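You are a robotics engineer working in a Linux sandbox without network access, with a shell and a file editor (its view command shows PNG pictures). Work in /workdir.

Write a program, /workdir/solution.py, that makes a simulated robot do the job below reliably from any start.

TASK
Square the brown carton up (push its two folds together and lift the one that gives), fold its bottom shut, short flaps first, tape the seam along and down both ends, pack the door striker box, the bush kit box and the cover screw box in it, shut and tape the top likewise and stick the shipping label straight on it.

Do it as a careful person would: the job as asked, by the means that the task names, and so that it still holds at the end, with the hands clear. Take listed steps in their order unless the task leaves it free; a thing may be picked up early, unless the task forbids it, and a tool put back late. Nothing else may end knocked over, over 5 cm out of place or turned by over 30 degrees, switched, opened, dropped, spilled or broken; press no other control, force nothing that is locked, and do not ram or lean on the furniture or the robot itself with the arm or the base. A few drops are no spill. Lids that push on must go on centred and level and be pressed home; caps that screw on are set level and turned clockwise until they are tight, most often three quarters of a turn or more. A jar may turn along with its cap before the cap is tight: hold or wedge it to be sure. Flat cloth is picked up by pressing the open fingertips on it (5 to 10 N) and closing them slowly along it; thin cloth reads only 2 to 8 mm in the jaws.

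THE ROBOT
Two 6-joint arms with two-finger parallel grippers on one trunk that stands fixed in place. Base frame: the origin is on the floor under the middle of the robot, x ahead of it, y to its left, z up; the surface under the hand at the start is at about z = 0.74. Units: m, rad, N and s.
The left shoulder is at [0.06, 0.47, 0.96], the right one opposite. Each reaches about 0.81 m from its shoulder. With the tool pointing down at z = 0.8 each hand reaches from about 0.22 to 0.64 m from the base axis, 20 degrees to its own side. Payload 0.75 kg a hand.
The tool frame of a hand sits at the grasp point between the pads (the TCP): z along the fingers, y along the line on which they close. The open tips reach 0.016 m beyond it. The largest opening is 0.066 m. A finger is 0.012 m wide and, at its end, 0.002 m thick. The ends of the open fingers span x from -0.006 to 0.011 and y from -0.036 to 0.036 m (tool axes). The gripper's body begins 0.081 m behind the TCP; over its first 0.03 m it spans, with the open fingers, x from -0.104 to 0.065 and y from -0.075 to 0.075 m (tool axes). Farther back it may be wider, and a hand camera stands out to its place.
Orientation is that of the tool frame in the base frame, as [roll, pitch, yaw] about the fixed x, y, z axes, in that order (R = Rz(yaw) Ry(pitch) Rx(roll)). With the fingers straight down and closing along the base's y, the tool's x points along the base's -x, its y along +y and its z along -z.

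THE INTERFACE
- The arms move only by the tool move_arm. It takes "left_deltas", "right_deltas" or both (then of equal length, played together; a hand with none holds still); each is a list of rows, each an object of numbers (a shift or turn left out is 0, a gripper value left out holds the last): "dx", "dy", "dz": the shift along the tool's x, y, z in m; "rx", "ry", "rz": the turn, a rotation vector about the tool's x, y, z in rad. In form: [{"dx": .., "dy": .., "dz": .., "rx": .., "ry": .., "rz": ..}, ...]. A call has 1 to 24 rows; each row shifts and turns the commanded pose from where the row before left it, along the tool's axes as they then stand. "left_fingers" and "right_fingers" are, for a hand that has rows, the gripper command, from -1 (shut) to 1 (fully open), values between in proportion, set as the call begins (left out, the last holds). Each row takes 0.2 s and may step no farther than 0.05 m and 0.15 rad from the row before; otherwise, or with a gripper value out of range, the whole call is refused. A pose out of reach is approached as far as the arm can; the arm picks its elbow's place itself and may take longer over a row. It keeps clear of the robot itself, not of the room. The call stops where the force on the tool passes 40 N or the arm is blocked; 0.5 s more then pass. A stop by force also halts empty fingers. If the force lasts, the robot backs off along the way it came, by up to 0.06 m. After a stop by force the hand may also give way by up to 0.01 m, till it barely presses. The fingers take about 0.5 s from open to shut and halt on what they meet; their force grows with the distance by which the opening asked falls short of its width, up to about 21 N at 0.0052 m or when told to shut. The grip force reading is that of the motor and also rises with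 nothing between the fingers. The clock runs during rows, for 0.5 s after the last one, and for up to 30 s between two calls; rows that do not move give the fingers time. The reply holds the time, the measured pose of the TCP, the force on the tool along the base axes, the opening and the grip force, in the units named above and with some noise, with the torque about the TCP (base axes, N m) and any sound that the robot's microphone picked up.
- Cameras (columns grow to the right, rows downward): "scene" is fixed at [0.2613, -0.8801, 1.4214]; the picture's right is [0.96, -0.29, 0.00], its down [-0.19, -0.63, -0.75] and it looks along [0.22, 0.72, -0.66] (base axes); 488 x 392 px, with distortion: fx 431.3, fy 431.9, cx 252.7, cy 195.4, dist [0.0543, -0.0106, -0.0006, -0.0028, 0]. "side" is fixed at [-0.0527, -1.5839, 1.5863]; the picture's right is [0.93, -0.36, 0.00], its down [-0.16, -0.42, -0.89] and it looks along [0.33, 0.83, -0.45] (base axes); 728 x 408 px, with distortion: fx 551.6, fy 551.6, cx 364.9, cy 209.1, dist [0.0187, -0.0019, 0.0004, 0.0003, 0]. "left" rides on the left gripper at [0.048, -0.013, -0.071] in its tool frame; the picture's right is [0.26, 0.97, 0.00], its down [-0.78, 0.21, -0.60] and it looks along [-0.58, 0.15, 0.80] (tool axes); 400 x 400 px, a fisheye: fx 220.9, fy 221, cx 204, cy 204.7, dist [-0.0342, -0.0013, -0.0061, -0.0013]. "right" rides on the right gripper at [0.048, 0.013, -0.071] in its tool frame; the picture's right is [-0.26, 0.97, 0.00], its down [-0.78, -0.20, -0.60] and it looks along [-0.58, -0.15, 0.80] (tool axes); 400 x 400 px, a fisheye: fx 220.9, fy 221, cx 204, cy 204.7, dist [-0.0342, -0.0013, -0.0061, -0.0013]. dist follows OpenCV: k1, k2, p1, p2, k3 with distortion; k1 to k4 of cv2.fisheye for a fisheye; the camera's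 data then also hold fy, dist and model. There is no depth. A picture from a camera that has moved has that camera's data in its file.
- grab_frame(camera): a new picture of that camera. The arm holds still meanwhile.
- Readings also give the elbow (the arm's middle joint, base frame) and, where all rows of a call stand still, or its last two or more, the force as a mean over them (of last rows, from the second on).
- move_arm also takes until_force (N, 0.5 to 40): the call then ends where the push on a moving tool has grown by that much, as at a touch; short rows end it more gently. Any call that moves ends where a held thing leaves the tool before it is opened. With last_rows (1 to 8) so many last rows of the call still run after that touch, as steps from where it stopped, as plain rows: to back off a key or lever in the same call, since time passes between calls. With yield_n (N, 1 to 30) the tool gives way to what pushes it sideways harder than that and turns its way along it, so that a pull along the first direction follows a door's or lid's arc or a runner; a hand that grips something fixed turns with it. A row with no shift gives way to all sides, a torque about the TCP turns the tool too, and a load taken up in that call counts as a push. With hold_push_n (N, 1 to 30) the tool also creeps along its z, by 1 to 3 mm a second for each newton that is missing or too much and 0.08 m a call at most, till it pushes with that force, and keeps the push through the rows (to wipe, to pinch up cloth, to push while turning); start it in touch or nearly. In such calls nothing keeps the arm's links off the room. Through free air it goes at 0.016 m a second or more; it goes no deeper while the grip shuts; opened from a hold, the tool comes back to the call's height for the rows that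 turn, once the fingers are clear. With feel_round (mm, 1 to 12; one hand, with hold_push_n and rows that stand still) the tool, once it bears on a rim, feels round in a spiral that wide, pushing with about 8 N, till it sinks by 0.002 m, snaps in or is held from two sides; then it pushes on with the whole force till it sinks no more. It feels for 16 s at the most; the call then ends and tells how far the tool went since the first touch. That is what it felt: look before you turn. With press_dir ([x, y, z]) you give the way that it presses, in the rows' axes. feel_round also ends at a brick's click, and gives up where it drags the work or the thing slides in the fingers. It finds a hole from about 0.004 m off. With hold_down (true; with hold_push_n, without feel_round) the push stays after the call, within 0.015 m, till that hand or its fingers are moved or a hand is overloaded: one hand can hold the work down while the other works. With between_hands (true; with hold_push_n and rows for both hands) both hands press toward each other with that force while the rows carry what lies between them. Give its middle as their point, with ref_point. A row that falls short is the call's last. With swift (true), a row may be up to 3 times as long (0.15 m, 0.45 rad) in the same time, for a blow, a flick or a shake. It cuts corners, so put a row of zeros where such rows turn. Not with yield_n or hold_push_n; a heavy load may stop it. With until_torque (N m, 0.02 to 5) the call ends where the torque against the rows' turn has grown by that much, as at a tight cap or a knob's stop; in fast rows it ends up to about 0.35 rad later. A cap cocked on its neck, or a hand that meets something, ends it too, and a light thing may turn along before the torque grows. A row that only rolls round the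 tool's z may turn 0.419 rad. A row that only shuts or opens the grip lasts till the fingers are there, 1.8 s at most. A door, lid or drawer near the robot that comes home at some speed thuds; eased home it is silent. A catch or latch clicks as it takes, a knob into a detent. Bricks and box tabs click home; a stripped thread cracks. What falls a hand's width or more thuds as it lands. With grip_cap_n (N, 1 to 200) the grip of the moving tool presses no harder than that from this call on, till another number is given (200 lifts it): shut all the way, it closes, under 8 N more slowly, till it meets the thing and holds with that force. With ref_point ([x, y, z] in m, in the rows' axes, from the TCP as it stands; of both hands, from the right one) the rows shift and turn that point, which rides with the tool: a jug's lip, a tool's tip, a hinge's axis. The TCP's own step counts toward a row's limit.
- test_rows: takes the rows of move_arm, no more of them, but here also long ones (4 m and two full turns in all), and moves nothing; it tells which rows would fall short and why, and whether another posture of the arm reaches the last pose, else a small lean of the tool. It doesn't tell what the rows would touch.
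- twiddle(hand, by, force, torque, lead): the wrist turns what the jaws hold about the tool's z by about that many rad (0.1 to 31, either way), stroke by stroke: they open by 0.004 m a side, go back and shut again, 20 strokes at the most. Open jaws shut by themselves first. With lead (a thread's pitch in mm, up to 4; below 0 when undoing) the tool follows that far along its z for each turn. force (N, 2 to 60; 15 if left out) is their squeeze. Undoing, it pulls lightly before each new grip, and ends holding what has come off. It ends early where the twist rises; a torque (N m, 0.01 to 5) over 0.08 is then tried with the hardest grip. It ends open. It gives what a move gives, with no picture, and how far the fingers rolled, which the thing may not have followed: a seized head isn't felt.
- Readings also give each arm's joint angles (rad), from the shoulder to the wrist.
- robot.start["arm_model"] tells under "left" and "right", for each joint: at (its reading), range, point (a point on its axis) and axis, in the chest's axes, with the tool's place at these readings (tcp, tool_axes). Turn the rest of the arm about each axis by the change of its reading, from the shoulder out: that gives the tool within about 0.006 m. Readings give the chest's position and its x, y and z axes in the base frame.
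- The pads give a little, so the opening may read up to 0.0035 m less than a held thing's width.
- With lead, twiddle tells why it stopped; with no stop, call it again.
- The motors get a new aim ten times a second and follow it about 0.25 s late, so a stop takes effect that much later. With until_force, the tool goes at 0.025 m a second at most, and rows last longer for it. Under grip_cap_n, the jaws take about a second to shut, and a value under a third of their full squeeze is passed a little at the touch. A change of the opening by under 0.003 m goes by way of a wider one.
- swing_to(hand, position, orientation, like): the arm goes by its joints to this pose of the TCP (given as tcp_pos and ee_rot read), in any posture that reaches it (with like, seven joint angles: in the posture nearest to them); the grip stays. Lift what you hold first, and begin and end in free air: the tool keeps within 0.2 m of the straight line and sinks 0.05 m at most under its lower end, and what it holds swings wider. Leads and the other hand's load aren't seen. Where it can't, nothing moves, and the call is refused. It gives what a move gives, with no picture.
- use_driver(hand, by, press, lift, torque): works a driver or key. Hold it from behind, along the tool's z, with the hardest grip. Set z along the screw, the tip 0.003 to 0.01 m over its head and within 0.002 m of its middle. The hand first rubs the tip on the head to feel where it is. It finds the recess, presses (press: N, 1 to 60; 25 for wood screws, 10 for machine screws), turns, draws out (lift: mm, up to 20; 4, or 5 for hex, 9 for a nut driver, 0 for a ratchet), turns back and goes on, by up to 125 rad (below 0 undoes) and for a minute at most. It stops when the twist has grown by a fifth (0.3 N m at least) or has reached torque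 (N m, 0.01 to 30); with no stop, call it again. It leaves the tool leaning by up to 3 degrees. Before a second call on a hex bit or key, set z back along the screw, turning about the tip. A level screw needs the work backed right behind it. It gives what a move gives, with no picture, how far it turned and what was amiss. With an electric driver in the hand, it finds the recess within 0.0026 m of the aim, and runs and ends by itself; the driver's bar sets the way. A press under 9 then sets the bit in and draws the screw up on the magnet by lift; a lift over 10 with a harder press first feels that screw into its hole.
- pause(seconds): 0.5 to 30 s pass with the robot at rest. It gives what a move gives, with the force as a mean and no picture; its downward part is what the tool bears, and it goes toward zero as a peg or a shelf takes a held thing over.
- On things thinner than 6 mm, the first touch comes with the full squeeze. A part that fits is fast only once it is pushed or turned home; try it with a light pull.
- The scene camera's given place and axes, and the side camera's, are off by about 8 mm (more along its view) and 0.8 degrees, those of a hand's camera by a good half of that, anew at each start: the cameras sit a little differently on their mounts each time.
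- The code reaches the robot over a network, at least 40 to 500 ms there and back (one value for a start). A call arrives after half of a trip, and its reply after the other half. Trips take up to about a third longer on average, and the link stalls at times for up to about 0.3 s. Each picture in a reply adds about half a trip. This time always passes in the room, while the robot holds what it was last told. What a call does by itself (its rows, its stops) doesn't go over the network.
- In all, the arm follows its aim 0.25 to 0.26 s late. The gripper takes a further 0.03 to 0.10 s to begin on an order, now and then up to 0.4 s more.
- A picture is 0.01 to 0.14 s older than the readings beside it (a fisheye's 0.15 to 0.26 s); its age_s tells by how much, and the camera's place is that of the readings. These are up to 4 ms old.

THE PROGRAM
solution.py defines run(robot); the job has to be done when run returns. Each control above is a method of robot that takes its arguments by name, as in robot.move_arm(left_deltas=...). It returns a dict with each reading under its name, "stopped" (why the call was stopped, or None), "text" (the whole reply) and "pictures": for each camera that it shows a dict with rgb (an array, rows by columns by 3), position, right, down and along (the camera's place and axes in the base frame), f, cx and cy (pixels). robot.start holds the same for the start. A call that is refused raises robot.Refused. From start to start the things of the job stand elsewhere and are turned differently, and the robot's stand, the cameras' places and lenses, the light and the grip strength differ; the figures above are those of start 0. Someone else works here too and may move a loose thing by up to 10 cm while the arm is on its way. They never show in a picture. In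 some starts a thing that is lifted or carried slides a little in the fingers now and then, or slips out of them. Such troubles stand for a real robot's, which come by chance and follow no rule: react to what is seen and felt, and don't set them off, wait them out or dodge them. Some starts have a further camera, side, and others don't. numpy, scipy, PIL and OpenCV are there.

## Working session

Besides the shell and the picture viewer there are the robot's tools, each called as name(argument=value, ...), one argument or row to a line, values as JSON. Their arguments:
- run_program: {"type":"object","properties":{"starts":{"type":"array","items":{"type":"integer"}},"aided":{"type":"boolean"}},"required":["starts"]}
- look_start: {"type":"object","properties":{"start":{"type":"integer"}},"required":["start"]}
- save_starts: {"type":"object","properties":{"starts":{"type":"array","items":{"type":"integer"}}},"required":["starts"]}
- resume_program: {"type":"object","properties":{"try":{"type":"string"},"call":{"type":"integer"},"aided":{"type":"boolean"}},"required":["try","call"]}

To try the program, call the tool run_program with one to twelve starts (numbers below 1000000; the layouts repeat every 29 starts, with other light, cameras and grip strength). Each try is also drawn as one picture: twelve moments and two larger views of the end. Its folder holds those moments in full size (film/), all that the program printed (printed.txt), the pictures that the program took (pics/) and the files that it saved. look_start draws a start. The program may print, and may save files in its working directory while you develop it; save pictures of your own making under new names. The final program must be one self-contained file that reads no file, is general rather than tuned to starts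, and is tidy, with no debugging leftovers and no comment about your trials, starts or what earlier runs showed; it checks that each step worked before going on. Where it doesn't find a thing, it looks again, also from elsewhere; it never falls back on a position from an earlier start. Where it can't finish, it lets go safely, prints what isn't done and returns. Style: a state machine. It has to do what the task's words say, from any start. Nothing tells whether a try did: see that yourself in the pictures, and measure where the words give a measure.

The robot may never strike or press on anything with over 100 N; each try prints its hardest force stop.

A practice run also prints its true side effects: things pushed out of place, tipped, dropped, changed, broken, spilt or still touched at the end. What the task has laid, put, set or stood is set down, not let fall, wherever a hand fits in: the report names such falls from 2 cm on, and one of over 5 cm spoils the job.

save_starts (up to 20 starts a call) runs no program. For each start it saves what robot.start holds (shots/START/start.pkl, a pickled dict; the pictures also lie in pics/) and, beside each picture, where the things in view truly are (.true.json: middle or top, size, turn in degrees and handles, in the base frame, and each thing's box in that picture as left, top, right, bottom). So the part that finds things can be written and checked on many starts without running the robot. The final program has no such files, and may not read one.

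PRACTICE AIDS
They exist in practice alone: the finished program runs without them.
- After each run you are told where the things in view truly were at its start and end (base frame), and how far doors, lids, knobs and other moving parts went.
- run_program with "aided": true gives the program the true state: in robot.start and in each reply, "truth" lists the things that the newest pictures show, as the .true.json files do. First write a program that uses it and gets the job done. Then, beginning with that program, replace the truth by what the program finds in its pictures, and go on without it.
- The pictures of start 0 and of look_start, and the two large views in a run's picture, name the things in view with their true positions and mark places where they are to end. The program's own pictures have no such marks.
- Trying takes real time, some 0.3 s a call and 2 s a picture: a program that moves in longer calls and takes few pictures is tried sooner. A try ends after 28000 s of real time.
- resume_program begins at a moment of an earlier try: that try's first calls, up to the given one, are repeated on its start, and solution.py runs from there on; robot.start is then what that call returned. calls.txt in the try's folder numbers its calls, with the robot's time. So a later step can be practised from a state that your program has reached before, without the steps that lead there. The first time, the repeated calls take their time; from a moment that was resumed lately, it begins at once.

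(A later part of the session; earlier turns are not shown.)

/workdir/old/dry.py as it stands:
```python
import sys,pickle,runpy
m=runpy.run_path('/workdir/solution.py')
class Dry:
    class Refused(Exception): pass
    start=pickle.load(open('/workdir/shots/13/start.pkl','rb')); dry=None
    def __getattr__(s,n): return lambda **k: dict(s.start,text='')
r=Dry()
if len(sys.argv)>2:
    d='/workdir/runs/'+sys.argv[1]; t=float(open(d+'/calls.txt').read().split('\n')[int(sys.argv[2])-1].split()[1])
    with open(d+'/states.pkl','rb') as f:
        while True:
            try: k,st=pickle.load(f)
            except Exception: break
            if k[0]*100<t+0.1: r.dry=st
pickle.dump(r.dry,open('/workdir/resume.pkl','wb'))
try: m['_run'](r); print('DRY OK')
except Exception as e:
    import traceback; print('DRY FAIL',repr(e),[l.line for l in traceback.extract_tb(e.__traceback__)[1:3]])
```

```bash
cd /workdir && ls && wc -l src/*.py && cat mk.py && cat dry.py
```

```text
cal.pkl
camerr.py
dry.py
dry1.txt
ed.py
exp.py
exp_far.py
exp_flip.py
exp_putback.py
exp_stroke.py
exp_stroke2.py
exp_tape.py
far.py
hook.py
last.sh
mk.py
moved.py
near.py
near2.py
old
out.sh
pics
pv.py
resume.pkl
runs
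shots
solution.py
src
start0
sum.sh
tapes.py
tlog.py
truth.pkl
v
   249 src/a_kin.py
   136 src/b_move.py
    34 src/base0.py
    49 src/bot0.py
    72 src/c_cam.py
    35 src/cam0.py
    12 src/crop.py
   192 src/d_room.py
    97 src/e_shapes.py
   325 src/f_see.py
    32 src/fitcal.py
   200 src/g_look.py
   253 src/h_poses.py
   960 src/i_job.py
    52 src/kin.py
    58 src/lab.py
    87 src/lib0.py
    15 src/mont.py
    19 src/plan_view.py
    24 src/plotlay.py
    63 src/pnp.py
     7 src/replan.py
    11 src/why.py
   111 src/wrap.py
  3093 total
#!/usr/bin/env python3
# mk.py [from=RUN:K] [stop=state,..] [v=state,..] [at=state] [fails=N] [hook=file] | final
import sys,glob,shutil,re
cfg=dict(a.split('=') for a in sys.argv[1:] if '=' in a)
F=sorted(glob.glob('/workdir/src/[a-z]_*.py')); S=[open(f).read() for f in F]; src=''.join(S)
if 'final' not in sys.argv:
    l0=''.join(S[:-1]).count('\n')
    src+=f'\nCFG={cfg!r}; LINE0={l0}; LINE1={src.count(chr(10))}'+open('/workdir/src/wrap.py').read().replace('HOOK',open('/workdir/'+cfg['hook']).read() if 'hook' in cfg else '')
else: src=re.sub(r'.*# DEV\n','',src)
compile(src,'solution.py','exec'); open('/workdir/solution.py','w').write(src)
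if 'from' in cfg:
    r,k=cfg['from'].split(':'); d,=glob.glob(f'/workdir/runs/{r.replace("_","_start")}'+('' if '_' in r else '_*'))
    shutil.copy(f'{d}/ck{int(k):02d}.pkl','/workdir/resume.pkl'); print(d.split('/')[-1],[l for l in open(d+'/out.txt') if l.startswith(f'[{k}]')])
print('built',src.count('\n'),'lines')
# kinematic dry run of the whole job on layouts: python3 dry.py 0 1 2 ... (-v)
exec(open('/workdir/src/lab.py').read())
import traceback; V='-v' in sys.argv; sys.argv=[a for a in sys.argv if a!='-v']
class Fake:
    class Refused(Exception): pass
GUNFIX={0:(0.484,-0.57),5:(0.484,-0.55),17:(0.484,-0.42),19:(0.484,-0.46),23:(0.484,-0.5),27:(0.484,-0.616),15:(0.43,-0.555)}
class Dry(Job):
    def __init__(s,n):
        r=Fake(); seed=n; n%=29; r.start=pickle.load(open(f'/workdir/shots/{n}/start.pkl','rb')); super().__init__(r); s.n=n; s.notes=[]; s.rows=0; s.state=''
        T=TR[n]; P=lambda t,o=0: on_bench(*t['centre'][:2],(t['yaw']+o)*DEG); v=shot(n)
        s.true={k:P(T[k]) for k in BOXES}; s.true.update({FLAT_CARTON:P(T['brown carton']),'label':P(T['shipping label'],90),'leaflet':spot_leaflet(v) or on_bench(0.78,-0.2,0)})
        s.true[GUN]=on_bench(*GUNFIX[n],10*DEG) if n in GUNFIX else spot_gun(v)
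        s.seed=seed; s.rng=np.random.default_rng(seed)
        if seed>57:
            R=Room({k:[Block(p,s.sizes[k])] if k in BOXES else bulk(k,p) for k,p in s.true.items()}); k=list(BOXES)[s.rng.integers(3)]
            for _ in range(50):
                p=s.true[k]@Pose(s.rng.uniform(-.06,.06,3)*(1,1,0),rz(s.rng.uniform(-.4,.4)))
                if R.space(Block(p,s.sizes[k]),[k])>.012 and p.p[0]>.28: s.true[k]=p; break
        for h in s.both: h.set_errors(np.random.default_rng(seed+1000*(h is s.left)).normal(size=16)*ARM_SPREAD*0.8)
    def warn(s,t):
        t=s.state[:12]+':'+t
        if t not in s.notes: s.notes.append(t)
    def tracks(s,paths,speed):
        tr=super().tracks(paths,speed)
        for h,p in paths.items():
            p=p[-1] if isinstance(p,list) else p; lean=h.true_pose(tr[h][-1][0]).apart(p)[1]/DEG
            if lean>6: s.warn('%s lean%d'%(h.side[0],lean//3*3))
        return tr
    def play(s,tracks,grips=None,**o):
        s.heard='snap' if s.state=='cut_tape' else 'rip'
        for h,g in (grips or {}).items(): h.gap=g if g>0 else s.expect
        n=len(next(iter(tracks.values()))); s.rows+=n+3
        for i in range(n):
            for h,t in tracks.items(): h.command(*t[i]); h.q=h.goal.copy()
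            if i%2==0:
                for h in tracks:
                    sh=s.shape(h)[PAST_ELBOW]
                    for k in ('stand','walls','label','leaflet',GUN):
                        if not(k==GUN and 'gun' in s.state or k=='label' and 'label' in s.state) and any(b.distance(sh)<-0.002 for b in s.room.get(k,[])): s.warn(h.side[0]+' hits '+k+(str(h.at.p.round(2))+str(np.argmin([min(b.distance(x[None]) for b in s.room[k]) for x in sh])) if V else ''))
                if between(s.shape(s.left),s.shape(s.right))<-0.005: s.warn('arms'+(str([h.q.round(1) for h in s.both]) if V else ''))
        return True
    def swing(s,h,q,splits=2): h.command(q); h.q=q.copy(); s.rows+=12; return True
    def wait(s,t): s.rows+=t*5
    def settle(s,*h): pass
    def snap(s,*h): pass
    def say(s,*h): pass
    def lies_inside(s,n): return True
    def take_flap(s,h): s.grip({h:.003})
    def clamp_along(s,p,e,*g):
        if 'label' in s.state: s.notes.append('shift'+str(e.p[:2].round(2)))
        super().clamp_along(p,e,*g)
    def picture(s,c): s.rows+=4; s.pics+=1; return types.SimpleNamespace()
    pics=0; expect=0
    def search(s,name,spot,first=()): s.note(name,s.true[name])
    def measure(s,name,views): s.expect=s.sizes[name][1] if name in BOXES else 0.02 if name==GUN else 0; return True
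    def measure_carton(s,v,l): s.expect=0; return True
    def learn_arms(s):
        global calibrate
        calibrate=lambda v,p,r:(types.SimpleNamespace(shares=np.ones(9)),p); super().learn_arms()
    def pick(s,h,name,g):
        if s.state=='make_room':
            s.notes.append('park-'+h.side[0]+name[0])
            if sum(n[:4]=='park' for n in s.notes)>7: raise Exception('endless parking')
        return super().pick(h,name,g)
    def push(s,name,plans):
        p=next(plans,(None,None)); s.expect=0
        if p[0]: d,a=p[1].apart(s.places[name]); s.notes.append('push-%s-%s(%d,%d)'%(name[0],''.join(h.side[0] for h in p[0]),d*1e3,a/DEG))
        if len(s.notes)>14: raise Exception('endless')
        if p[0] and s.seed>28: p=p[0],p[1]@Pose(s.rng.normal(size=3)*(.004,.004,0),rz(s.rng.normal()*(.09 if name in BOXES else .03)))
        return super().push(name,iter([p]))
    def step(s,state):
        s.state=state.__name__
        return None if s.state==os.environ.get('STOP') else state()
Fit=lambda v,c,b,g,s:types.SimpleNamespace(share=1,counts=0,values=np.array(g,float)); fit_place=lambda v,c,f,p:(types.SimpleNamespace(share=1),p); Fake.T={}; _p=print
def print(*a,**k):
    if 'flush' in k or __name__!='__main__' or 'dry.py' not in sys.argv[0]: _p(*a,**k)
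gun_in_hand=lambda v,g:g.inv; taped=lambda *a:True; mounting=lambda v,p:None; right_way_round=lambda v,p:p
def one(n):
    t=time.time(); j=Dry(n); e='OK'
    try: j.run()
    except Exception as x: e='FAIL %s %r %s'%(j.state,x,[l.line[:70] for l in traceback.extract_tb(x.__traceback__) if 'i_job' in l.filename][-1:])
    return '%d %s %s t%d p%d cpu%d'%(n,e,', '.join(j.notes),j.rows/5,j.pics,time.time()-t)
if __name__=='__main__':
    from multiprocessing import Pool
    for l in Pool(2).imap(one,[int(a) for a in sys.argv[1:]] or range(29)): print(l,flush=True)
```

```bash
cd /workdir && sed -n 1,420p src/i_job.py
```

```text
# ---------------------------------------------------------------- the job

SLOTS = dict(zip(BOXES, (-0.063, 0.062, 0.0)))
SHUT = (90, 90, 90, 90)
GOALS = ('square the carton up', 'tape the bottom', *(f'pack the {name}' for name in BOXES), 'tape the top',
         'put the tape gun back', 'stick the label on')


class Job(Lookout):
    """The state machine. Each state checks its own result and returns the next state, or raises Trouble."""

    def __init__(self, robot):
        super().__init__(robot)
        self.both = self.left, self.right
        self.goals, self.packed, self.visits, self.setbacks = list(GOALS), [], Counter(), Counter()
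        self.packing_place = self.label_grip = self.box_in_hand = self.failed = None
        self.gun_home = self.gun_grip = self.tipping_place = None
        self.gun_lifted, self.flaps_stuck, self.slides = False, False, 0

    @property
    def top(self):
        return self.places[CARTON] + Z * (self.middle + UPRIGHT)

    def each(self, path, *args):
        return {hand: path(hand, *args) for hand in self.both}

    def cost(self, paths, touching=(), gap=OPEN):
        return sum(self.entry(hand, poses, touching, gap)[1] for hand, poses in paths.items())

    @contextmanager
    def supposing(self, changes):
        """Lets a plan be made for a room in which some things stand elsewhere."""
        room, self.room = self.room, Room({**self.room, **changes})
        try:
            yield
        finally:
            self.room = room

    # ------------------------------------------------------------ getting ready

    def survey(self):
        self.choose_rest(View(self.robot.start['pictures']['scene']))
        self.room['unseen'] = [Block(on_bench(0.6, 0, 0), (0.72, 3, 0.08)), Block(on_bench(0.85, -0.2, 0), (0.4, 0.8, 0.24))]
        self.grip({hand: OPEN for hand in self.both})
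        self.search(FLAT_CARTON, spot_flat)
        self.learn_arms()
        views = [self.picture(camera) for camera in self.fixed]
        for camera, view in zip(self.fixed, views):
            view.pose = self.mounts[camera] = mounting(view, self.places[FLAT_CARTON])
        for name in ('leaflet', GUN, 'label', *BOXES):
            self.search(name, self.spotter(name), views)
        self.margin = 0.025
        for name in (GUN, 'label', *BOXES):
            self.sight(name)
        del self.room['unseen']
        self.packing_place = self.choose_packing_place()
        return self.make_room

    def choose_packing_place(self):
        def cost(place):
            if self.room.space(bulk(CARTON, place)[0]) < 0.02:
                return np.inf
            total = self.cost(self.each(turning_over, STATION, place, self.turning_height(place))) \
                + self.cost(self.each(shifting, place, STATION, UPRIGHT, 0))
            for name, y in SLOTS.items():
                down = slot(place, self.sizes[name], packing_grips(self.sizes[name])[0], y)
                total += self.cost({self.left: [down + Z * 0.2, down]}) + 100 * max(0, self.left.stretch(down + Z * 0.2) - 0.95)
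            return total + 30 * place.apart(STATION)[0] + 3 * place.apart(STATION)[1]

        with self.supposing({name: [] for name in (FLAT_CARTON, *BOXES)}):
            return min((on_bench(x, y, h) for x in (0.31, 0.34) for y in (-0.05, -0.03, 0) for h in turns(-16, 9, 8)), key=cost)

    def turning_height(self, place):
        swept = Block(place @ Pose(X * 0.03), (0.24, 0.26, 0.1))
        return 0.165 if self.room.space(swept, but=[CARTON, FLAT_CARTON]) > 0 else 0.23

    def squaring(self, hand, place):
        ready = lying_hold(hand, place, 2, out=0.012)
        return [ready + Z * 0.06, ready, *(lying_hold(hand, place, a) for a in (2, 30, 72)), *standing_up(hand, place, STANDING)]

    def can_square(self, place, space):
        with self.supposing({name: [] for name in (FLAT_CARTON, *BOXES)}):
            return abs(place.yaw + np.pi / 2) < 16 * DEG and 0.345 < place.p[0] < 0.47 \
                and self.room.space(bulk(FLAT_CARTON, place)[0]) > space and self.cost(self.each(self.squaring, place), ['bench'], 0) < 16

    def choose_squaring_place(self):
        """The place nearest to the flat carton's own where it can be squared up."""
        now = self.places[FLAT_CARTON]
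        if self.can_square(now, 0.008) and self.can_square(now - Y * 0.005, 0):
            return now
        options = [on_bench(x, y, yaw) for x in (0.38, 0.41, 0.44) for y in np.arange(-0.22, -0.02, 0.015) for yaw in turns(-100, -79, 10)]
        options.sort(key=lambda place: place.apart(now)[0] + 0.1 * place.apart(now)[1] + 0.25 * abs(place.yaw + np.pi / 2))
        for slack, place in product((0.015, 0.005), options):
            if all(self.can_square(place + d * slack, 0.015) for d in (-Y, X, Y * 0.5)):
                return place
        raise Trouble('there is no room to square the carton up')

    def sliding_way(self, start, goal):
        """Places by which the flat carton slides to a goal past the things that stay."""
        centre = Pose(X * HALF_WIDE)
        far, turn = (start @ centre).apart(goal @ centre)
        way, count = [start], int(max(far / 0.02, turn / (8 * DEG))) + 1
        for left in range(count, 1, -1):
            wish = (way[-1] @ centre).toward(goal @ centre, 1 / left) @ centre.inv
            way.append(max((wish + vec(x, y, 0) for x, y in product((-0.02, -0.01, 0, 0.01, 0.02), repeat=2)),
                           key=lambda place: 5 * min(self.room.space(bulk(FLAT_CARTON, place)[0], [FLAT_CARTON, *BOXES]), 0.015)
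                           + 5 * min((place @ centre).p[0], 0.36) - place.apart(wish)[0]))
        return way + [goal]

    def make_room(self):
        """Takes the boxes out of the way of the carton and the hands, then slides the flat carton into place."""
        start, goal = self.places[FLAT_CARTON], self.choose_squaring_place()
        way = self.sliding_way(start, goal)
        zone = [bulk(FLAT_CARTON, place)[0].footprint() for place in way] + [Block(STATION, (0.2, 0.33, 0.1)).footprint()]
        zone += [Block(STATION.toward(self.packing_place, s), (0.2, 0.29, 0.1)).footprint() for s in (0.5, 1)]
        zone += [self.shape(hand, hand.solve(lying_hold(hand, goal, a, out=0.012)), 0) for hand in self.both for a in (2, 72)]
        zone = np.vstack(zone)
        in_the_way = [name for name in BOXES if self.room[name][0].distance(zone) < 0.008]
        if self.park(in_the_way + [name for name in self.awkward_boxes() if name not in in_the_way], zone):
            return self.make_room
        if in_the_way:
            raise Trouble(f'the {in_the_way[0]} cannot be put aside')
        if goal is start:
            return self.square_up
        self.slide(way)
        return self.make_room

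    def best_grip(self, hand, name, place, grips):
        """The grip that suits a box at a place best: (cost, grip)."""
        def cost(grip):
            path = [place @ grip + Z * 0.06, place @ grip]
            return self.cost({hand: path}, ['bench', name], self.jaws(name)) + 60 * max(0, hand.stretch(path[0]) - 0.95) \
                + 10 * abs(grip.R[0, 1]) + 40 * abs(grip(TIP)[0]) + 2 * grip.R[2, 2]

        return min(((cost(grip), grip) for grip in grips(self.sizes[name])), key=first)

    def jaws(self, name):
        return min(OPEN, self.sizes[name][1] + 0.022)

    def packable(self, name, place, gone=()):
        with self.supposing({**{n: [] for n in (FLAT_CARTON, name, *gone)}, CARTON: [Block(self.packing_place, (0.18, 0.25, 0.18))]}):
            return self.best_grip(self.left, name, place, packing_grips)[0] < 2.5

    def awkward_boxes(self):
        """The boxes that the left hand could not pack from where they stand, in whatever order."""
        gone = list(self.packed)
        for name in (*BOXES, *BOXES):
            if name not in gone and self.packable(name, self.places[name], gone):
                gone.append(name)
        return [name for name in BOXES if name not in gone]

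    def parking_places(self, name, zone):
        def space(place):
            block = Block(place, self.sizes[name] + (0, 0.02, 0))
            ground = block.footprint()
            return min(block.distance(zone), self.room.space(block, [name]), ground[:, 0].min() - 0.235, 0.42 - ground[:, 1].max())

        options = [on_bench(x, y, yaw) for x in np.arange(0.3, 0.59, 0.02) for y in np.arange(0.1, 0.37, 0.02) for yaw in turns(-90, 1, 45)]
        spaces = [(space(place), place) for place in options]
        spaces.sort(key=lambda s: s[1].apart(self.places[name])[0] - 10 * min(s[0], 0.04))
        free = [place for room, place in spaces if room > 0.01]
        yield from (place for place in free if self.packable(name, place, BOXES))
        if self.room[name][0].distance(zone) < 0.008:
            yield from free

    def passing_places(self, name, _zone):
        """Free places, on the bench or on the flat carton, from which the left hand can take a box over."""
        flat = self.places[FLAT_CARTON]
        for yaw, y, x in product((-20, 20, 55, 90), np.arange(0.06, -0.21, -0.03), (0.36, 0.32, 0.4, 0.44, 0.52)):
            place = on_bench(x, y, yaw * DEG)
            if flat and (np.abs(flat.inv(place.p) - X * HALF_WIDE) < (0.155, 0.095, 1)).all():
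                place += Z * 0.011
            elif self.room.space(Block(place, self.sizes[name]), [name]) < 0.02:
                continue
            if max(norm(place.p - hand.shoulder) for hand in self.both) < 0.72 \
                    and self.best_grip(self.left, name, place, fetching_grips)[0] < 6:
                yield place

    def park(self, names, zone):
        """Moves one of some boxes to a better place; False if none can be moved.
        One that only the right hand reaches is passed over first, one that is hemmed in is shoved free."""
        hemmed_in = list(names)
        for hand, places in ((self.left, self.parking_places), (self.right, self.passing_places)):
            plans = [(*self.best_grip(hand, name, self.places[name], fetching_grips), name) for name in hemmed_in]
            for _, grip, name in sorted((plan for plan in plans if plan[0] < np.inf), key=first):
                if hand is self.left:
                    hemmed_in.remove(name)
                held = aligned(grip)
                for goal in (place @ Pose(R=rz(turn)) for place in places(name, zone) for turn in (0, np.pi)):
                    if self.cost({hand: [goal @ held + Z * 0.07, goal @ held]}, ['bench', FLAT_CARTON, name], self.jaws(name)) < 3:
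                        self.pick(hand, name, lambda size: [grip])
                        self.set_down(hand, name, goal, held)
                        return True
        return any(self.shove_free(name) for name in hemmed_in)

    def set_down(self, hand, name, goal, grip):
        self.enter({hand: [goal @ grip + Z * 0.07, goal @ grip]}, ['bench', FLAT_CARTON])
        self.go({hand: [goal @ grip + Z * 0.015, (goal @ grip).pushing(-2 * Z)]}, 0.08)
        self.release(hand, self.jaws(name))
        self.note(name, goal)
        self.go({hand: goal @ grip + Z * 0.06})

    def shove_free(self, name):
        """Shoves or drags a box to where there is more room; False if it cannot be done."""
        def space(place):
            block = Block(place, self.sizes[name])
            return min(self.room.space(block, [name]), 0.025) + min(self.room['label'][0].distance(block.footprint()), 0.08) \
                - 0.2 * norm(place.p - STATION.p - Y * 0.2)

        def gain(end):
            return space(end) - now

        now = space(self.sight(name))
        return self.push(name, chain(self.shoving_plans(name, np.zeros(3), self.sizes[name] / 2, gain), self.dragging_plans(name, gain)))

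    def pick(self, hand, name, grips):
        """Takes a box after a last look from close by, and returns the hand's pose in the box's frame."""
        for place in self.approaches(hand, name):
            cost, grip = self.best_grip(hand, name, place, grips)
            if cost == np.inf:
                raise Trouble(f'the {name} cannot be gripped where it is')
            self.enter({hand: [place @ grip + Z * 0.06, place @ grip]}, ['bench', name], {hand: OPEN})
        place, size = self.places[name], self.sizes[name]
        self.go({hand: place @ grip + Z * 0.03}, grips={hand: self.jaws(name)})
        self.settle(hand)
        self.go({hand: place @ grip}, 0.06)
        self.grip({hand: 0})
        if abs(hand.gap - size[1] + 0.001) > 0.005:
            raise Trouble(f'the fingers missed the {name}')
        grip = aligned(grip)
        ends = [vec(s * (size[0] - size[1]) / 2, 0, size[2] / 2) for s in (-1, 1)]
        hand.carry(balls(grip.inv, rod(*ends, size[1] * 0.55, 3)), (0.15, grip.inv(0, 0, 0)))
        self.room[name], self.box_in_hand = [], (hand, name, place, grip)
        overhang = 0.006 - self.room['label'][1].distance(Block(place, size).footprint())
        clear = hand.aim + Z * 0.004 - self.places['label'].R @ X * 1.5 * max(overhang, 0)
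        self.go({hand: [clear, clear + Z * 0.056]})
        return grip

    def release(self, hand, gap):
        hand.push, self.box_in_hand = np.zeros(3), None
        hand.carry()
        self.grip({hand: gap})

    def push_plan(self, hand, name, places, spot, inward, force):
        """The best way for a hand to go along with a spot on a thing's edge: (cost, path)."""
        if max(norm(place(spot) - hand.shoulder) for place in places) < 0.79:
            for dip, roll in LOW_AIMS:
                path = edge_push(hand, places, spot, inward, dip, roll, force)
                if path and max(map(hand.stretch, path)) < 0.985:
                    cost = self.cost({hand: path}, ['bench', name], 0)
                    if cost < 4:
                        return cost, path
        return np.inf, None

    def clamping_plans(self, way, force):
        """Ways to take the flat carton along between two hands on opposite edges, as far as they reach."""
        grips = [(axis, a, b) for axis, span in ((0, 0.09), (1, 0.15)) for a in np.arange(-span, span + 0.01, 0.03)
                 for b in (a, a - 0.06, a + 0.06) if abs(b) < span + 0.01]
        for count in range(len(way), 1, -2):
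            places, options = way[:count], []
            for (axis, a, b), sign in product(grips, (1, -1)):
                out, along = np.eye(3)[axis] * sign, np.eye(3)[1 - axis]
                edge = out * (FLAT_HALF - 0.003)
                spots = X * HALF_WIDE + edge + along * a, X * HALF_WIDE - edge + along * b
                in_slot = axis and min(abs(abs(a) - 0.035), abs(abs(b) - 0.035)) < 0.015
                if not in_slot and all(place(spots[0])[1] > place(spots[1])[1] - 0.03 for place in places):
                    far = max(norm(place(spot) - hand.shoulder) for place in places for hand, spot in zip(self.both, spots))
                    options.append((max(far, 0.7) + 0.2 * abs(a - b) + 0.1 * abs(a + b) + 0.02 * axis, spots, out))
            for _, spots, out in sorted(options, key=first)[:12]:
                paths = {hand: self.push_plan(hand, FLAT_CARTON, places, spot, out * hand.sign, force)[1]
                         for hand, spot in zip(self.both, spots)}
                if all(paths.values()):
                    yield paths, places[-1]

    def shoving_plans(self, name, middle, half, gain):
        """Ways to shove a thing straight ahead with one hand, those that gain most first."""
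        place, options = self.places[name], []
        room = min(self.room.space(Block(place @ Pose(middle), half * 2), [name]), 0.008)
        for quarter, slant, far in product(turns(0, 360, 90), turns(-24, 25, 12), (0.06, 0.04, 0.02)):
            inward, ahead = rz(quarter) @ X, rz(quarter + slant) @ X
            end = place @ Pose(ahead * far)
            if gain(end) > 0.005 and self.room.space(Block(end @ Pose(middle), half * 2), [name]) >= room - 0.001:
                spot = middle - ahead * abs(half @ inward) / np.cos(slant)
                options.append((0.02 * abs(slant) - gain(end), end, spot, inward))
        for (_, end, spot, inward), hand in product(sorted(options, key=first), self.both):
            path = self.push_plan(hand, name, [place, end], spot, inward, 0.5)[1]
            if path:
                yield {hand: path}, end

    def dragging_plans(self, name, gain):
        """Ways to drag a box by its top, those that gain most first."""
        place, size = self.places[name], self.sizes[name]
        ends = (place + rz(turn) @ X * far for turn in turns(0, 360, 45) for far in (0.04, 0.02))
        ends = [end for end in ends if gain(end) > 0.005 and self.room.space(Block(end, size), [name]) > 0.003]
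        for end, hand, (dip, roll) in product(sorted(ends, key=gain)[:-5:-1], self.both, LOW_AIMS):
            path = top_drag(hand, place(Z * size), end(Z * size), dip, roll)
            if max(map(hand.stretch, path)) < 0.985 and self.cost({hand: path}, ['bench', name], 0) < 4:
                yield {hand: path}, end

    def push_along(self, name, paths, end):
        self.enter(paths, ['bench', name], {hand: 0 for hand in paths})
        self.go({hand: path[1] + Z * 0.006 for hand, path in paths.items()}, 0.08)
        self.settle(*paths)
        self.go({hand: path[1:] for hand, path in paths.items()}, 0.05)
        self.note(name, end)
        self.grip({hand: OPEN for hand in paths})

    def push(self, name, plans):
        """Carries out the first of some plans to push a thing; False if there is none."""
        plan = next(plans, None)
        if plan:
            self.push_along(name, *plan)
            self.sight(name)
        return bool(plan)

    def slide(self, way):
        """Slides the flat carton along a way; where two hands cannot take it, one shoves it toward them.
        Each time that it has to be done again, the hands squeeze a little harder."""
        middle = X * HALF_WIDE
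        handy = STATION.p + vec(0.04, -0.04, 0)

        def gain(end):
            return norm(way[0](middle) - handy) - norm(end(middle) - handy)

        self.slides += 1
        clamping = self.clamping_plans(way, min(3 + 1.5 * self.slides, 9))
        if not self.push(FLAT_CARTON, chain(clamping, self.shoving_plans(FLAT_CARTON, middle, FLAT_HALF, gain))):
            raise Trouble('the flat carton is out of reach')

    # ------------------------------------------------------------ squaring up

    def held_opening(self):
        """How far the carton is open, in degrees, from the distance between the fingers in its two folds."""
        half = norm(self.left.at(TIP) - self.right.at(TIP)) / 2 - 0.0015
        return np.arccos(np.clip((half ** 2 - HALF_LONG ** 2 - HALF_WIDE ** 2) / (2 * HALF_LONG * HALF_WIDE), -1, 1)) / DEG

    def push_folds(self, place, offset):
        """Pushes the two folds together and lifts the one that gives.
        It gives only where the fingers bear level with the creases, so they first feel for the bench."""
        def holds(*args, **more):
            return {hand: lying_hold(hand, place, *args, **more) + Z * lift[hand] for hand in self.both}

        lift = {hand: BENCH + 0.001 - lying_hold(hand, place, 2)(TIP)[2] for hand in self.both}
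        self.go({hand: [pose + Z * 0.006, pose.pushing(-5 * Z)] for hand, pose in holds(2, out=0.012).items()}, 0.06)
        lift = {hand: hand.at(TIP)[2] - BENCH + more for hand, more in zip(self.both, (-0.001, offset - 0.002))}
        levels = {hand: pose(TIP)[2] for hand, pose in holds(2).items()}
        for _ in range(5):
            overlap = 2 * FLAT_HALF[0] - norm(self.left.at(TIP) - self.right.at(TIP))
            if overlap > 0.004:
                self.go({hand: pose + Z * 0.008 for hand, pose in holds(2, out=0.012 + overlap).items()}, 0.05)
            self.go(holds(2, out=0.008 + max(overlap, 0)), 0.05)
            self.go(holds(2, 3), 0.03)
            miss = {hand: hand.at(TIP)[2] - level for hand, level in levels.items()}
            print('   miss', *('%.1f' % (m * 1e3) for m in miss.values()), '%.1f' % (2e3 * FLAT_HALF[0] - 1e3 * norm(self.left.at(TIP) - self.right.at(TIP))))  # DEV
            if self.held_opening() > 25:        # a finger has passed over its fold
                levels = {hand: level - 0.001 for hand, level in levels.items()}
                miss = {hand: max(miss[hand], 0) + 0.001 for hand in self.both}
            elif abs(miss[self.right]) < 0.0007 and abs(miss[self.left]) < 0.001:
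                break
            lift = {hand: lift[hand] - 0.8 * miss[hand] for hand in self.both}
        self.go({hand: [holds(2, force)[hand] for force in (8, 14, 19)] for hand in self.both})
        for opening, force in SQUARING:
            self.go(holds(opening, force), 0.05)
            print('%.0f' % self.held_opening(), end=' \n'[opening == 72])  # DEV
            if opening >= 30 and self.held_opening() > opening + 16:
                raise Trouble('the fingers have slipped off the folds')
            if opening == 30 and self.held_opening() < 22:
                self.go({hand: [holds(2, 12)[hand], holds(2, 3)[hand], holds(2, out=0.012)[hand]] for hand in self.both}, 0.05)
                raise Trouble('the carton stays flat')

    def square_up(self):
        place = self.places[FLAT_CARTON]
        with self.supposing({FLAT_CARTON: []}):
            self.enter(self.each(self.squaring, place), ['bench'], {hand: 0 for hand in self.both})
        if not self.measure(FLAT_CARTON, [self.picture(camera) for camera in (LEFT, RIGHT, 'scene')]):
            self.sight(FLAT_CARTON)
        if self.places[FLAT_CARTON].apart(place)[0] > 0.008:
            return self.make_room
        place = self.places[FLAT_CARTON]
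        self.push_folds(place, (0.0005, 0.002, -0.001, 0.0012)[self.setbacks['square_up'] % 4])
        self.note(FLAT_CARTON, None)
        self.go(self.each(standing_up, place, STANDING), 0.08)
        self.middle, self.opening = BOTTOM_UP, np.pi / 2
        self.note(CARTON, STANDING)
        return self.break_creases

    def break_creases(self):
        """Bends the walls on past square, so far that they spring back to it."""
        asked = 90
        while self.held_opening() < 124 and asked < 155:
            asked += min(15, 128 - self.held_opening())
            self.go(self.each(standing_hold, STANDING, asked, 3), 0.04)
        self.wait(3)
        self.go({hand: [standing_hold(hand, STANDING, a) for a in (120, 105, 90)] + [standing_hold(hand, STANDING, 90, out=0.035)]
                 for hand in self.both}, 0.04)
        self.go({hand: hand.aim + Z * 0.04 for hand in self.both}, grips={hand: OPEN for hand in self.both})
        return self.set_at_station

    def set_at_station(self):
        self.bring_to_station((0, 0, 0, 0), 0.012, 4)
        self.achieve('square the carton up')
        return self.fold_short_flaps

    def bring_to_station(self, flaps, far, turned):
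        for _ in range(3):
            if self.sight_carton(flaps).near(STATION, far, turned):
                return
            self.shift_carton(STATION)
        raise Trouble('the carton does not come to stand where it can be taped')

    def shift_carton(self, end):
        self.clamp_along(self.each(shifting, self.places[CARTON], end, self.middle, 10 if self.packed else 6), end)

    def clamp_along(self, paths, end, right_gap=OPEN):
        with self.supposing({CARTON: []}):
            goals = self.entries(paths)
        self.grip({self.left: OPEN, self.right: right_gap})
        self.travel(goals)
```

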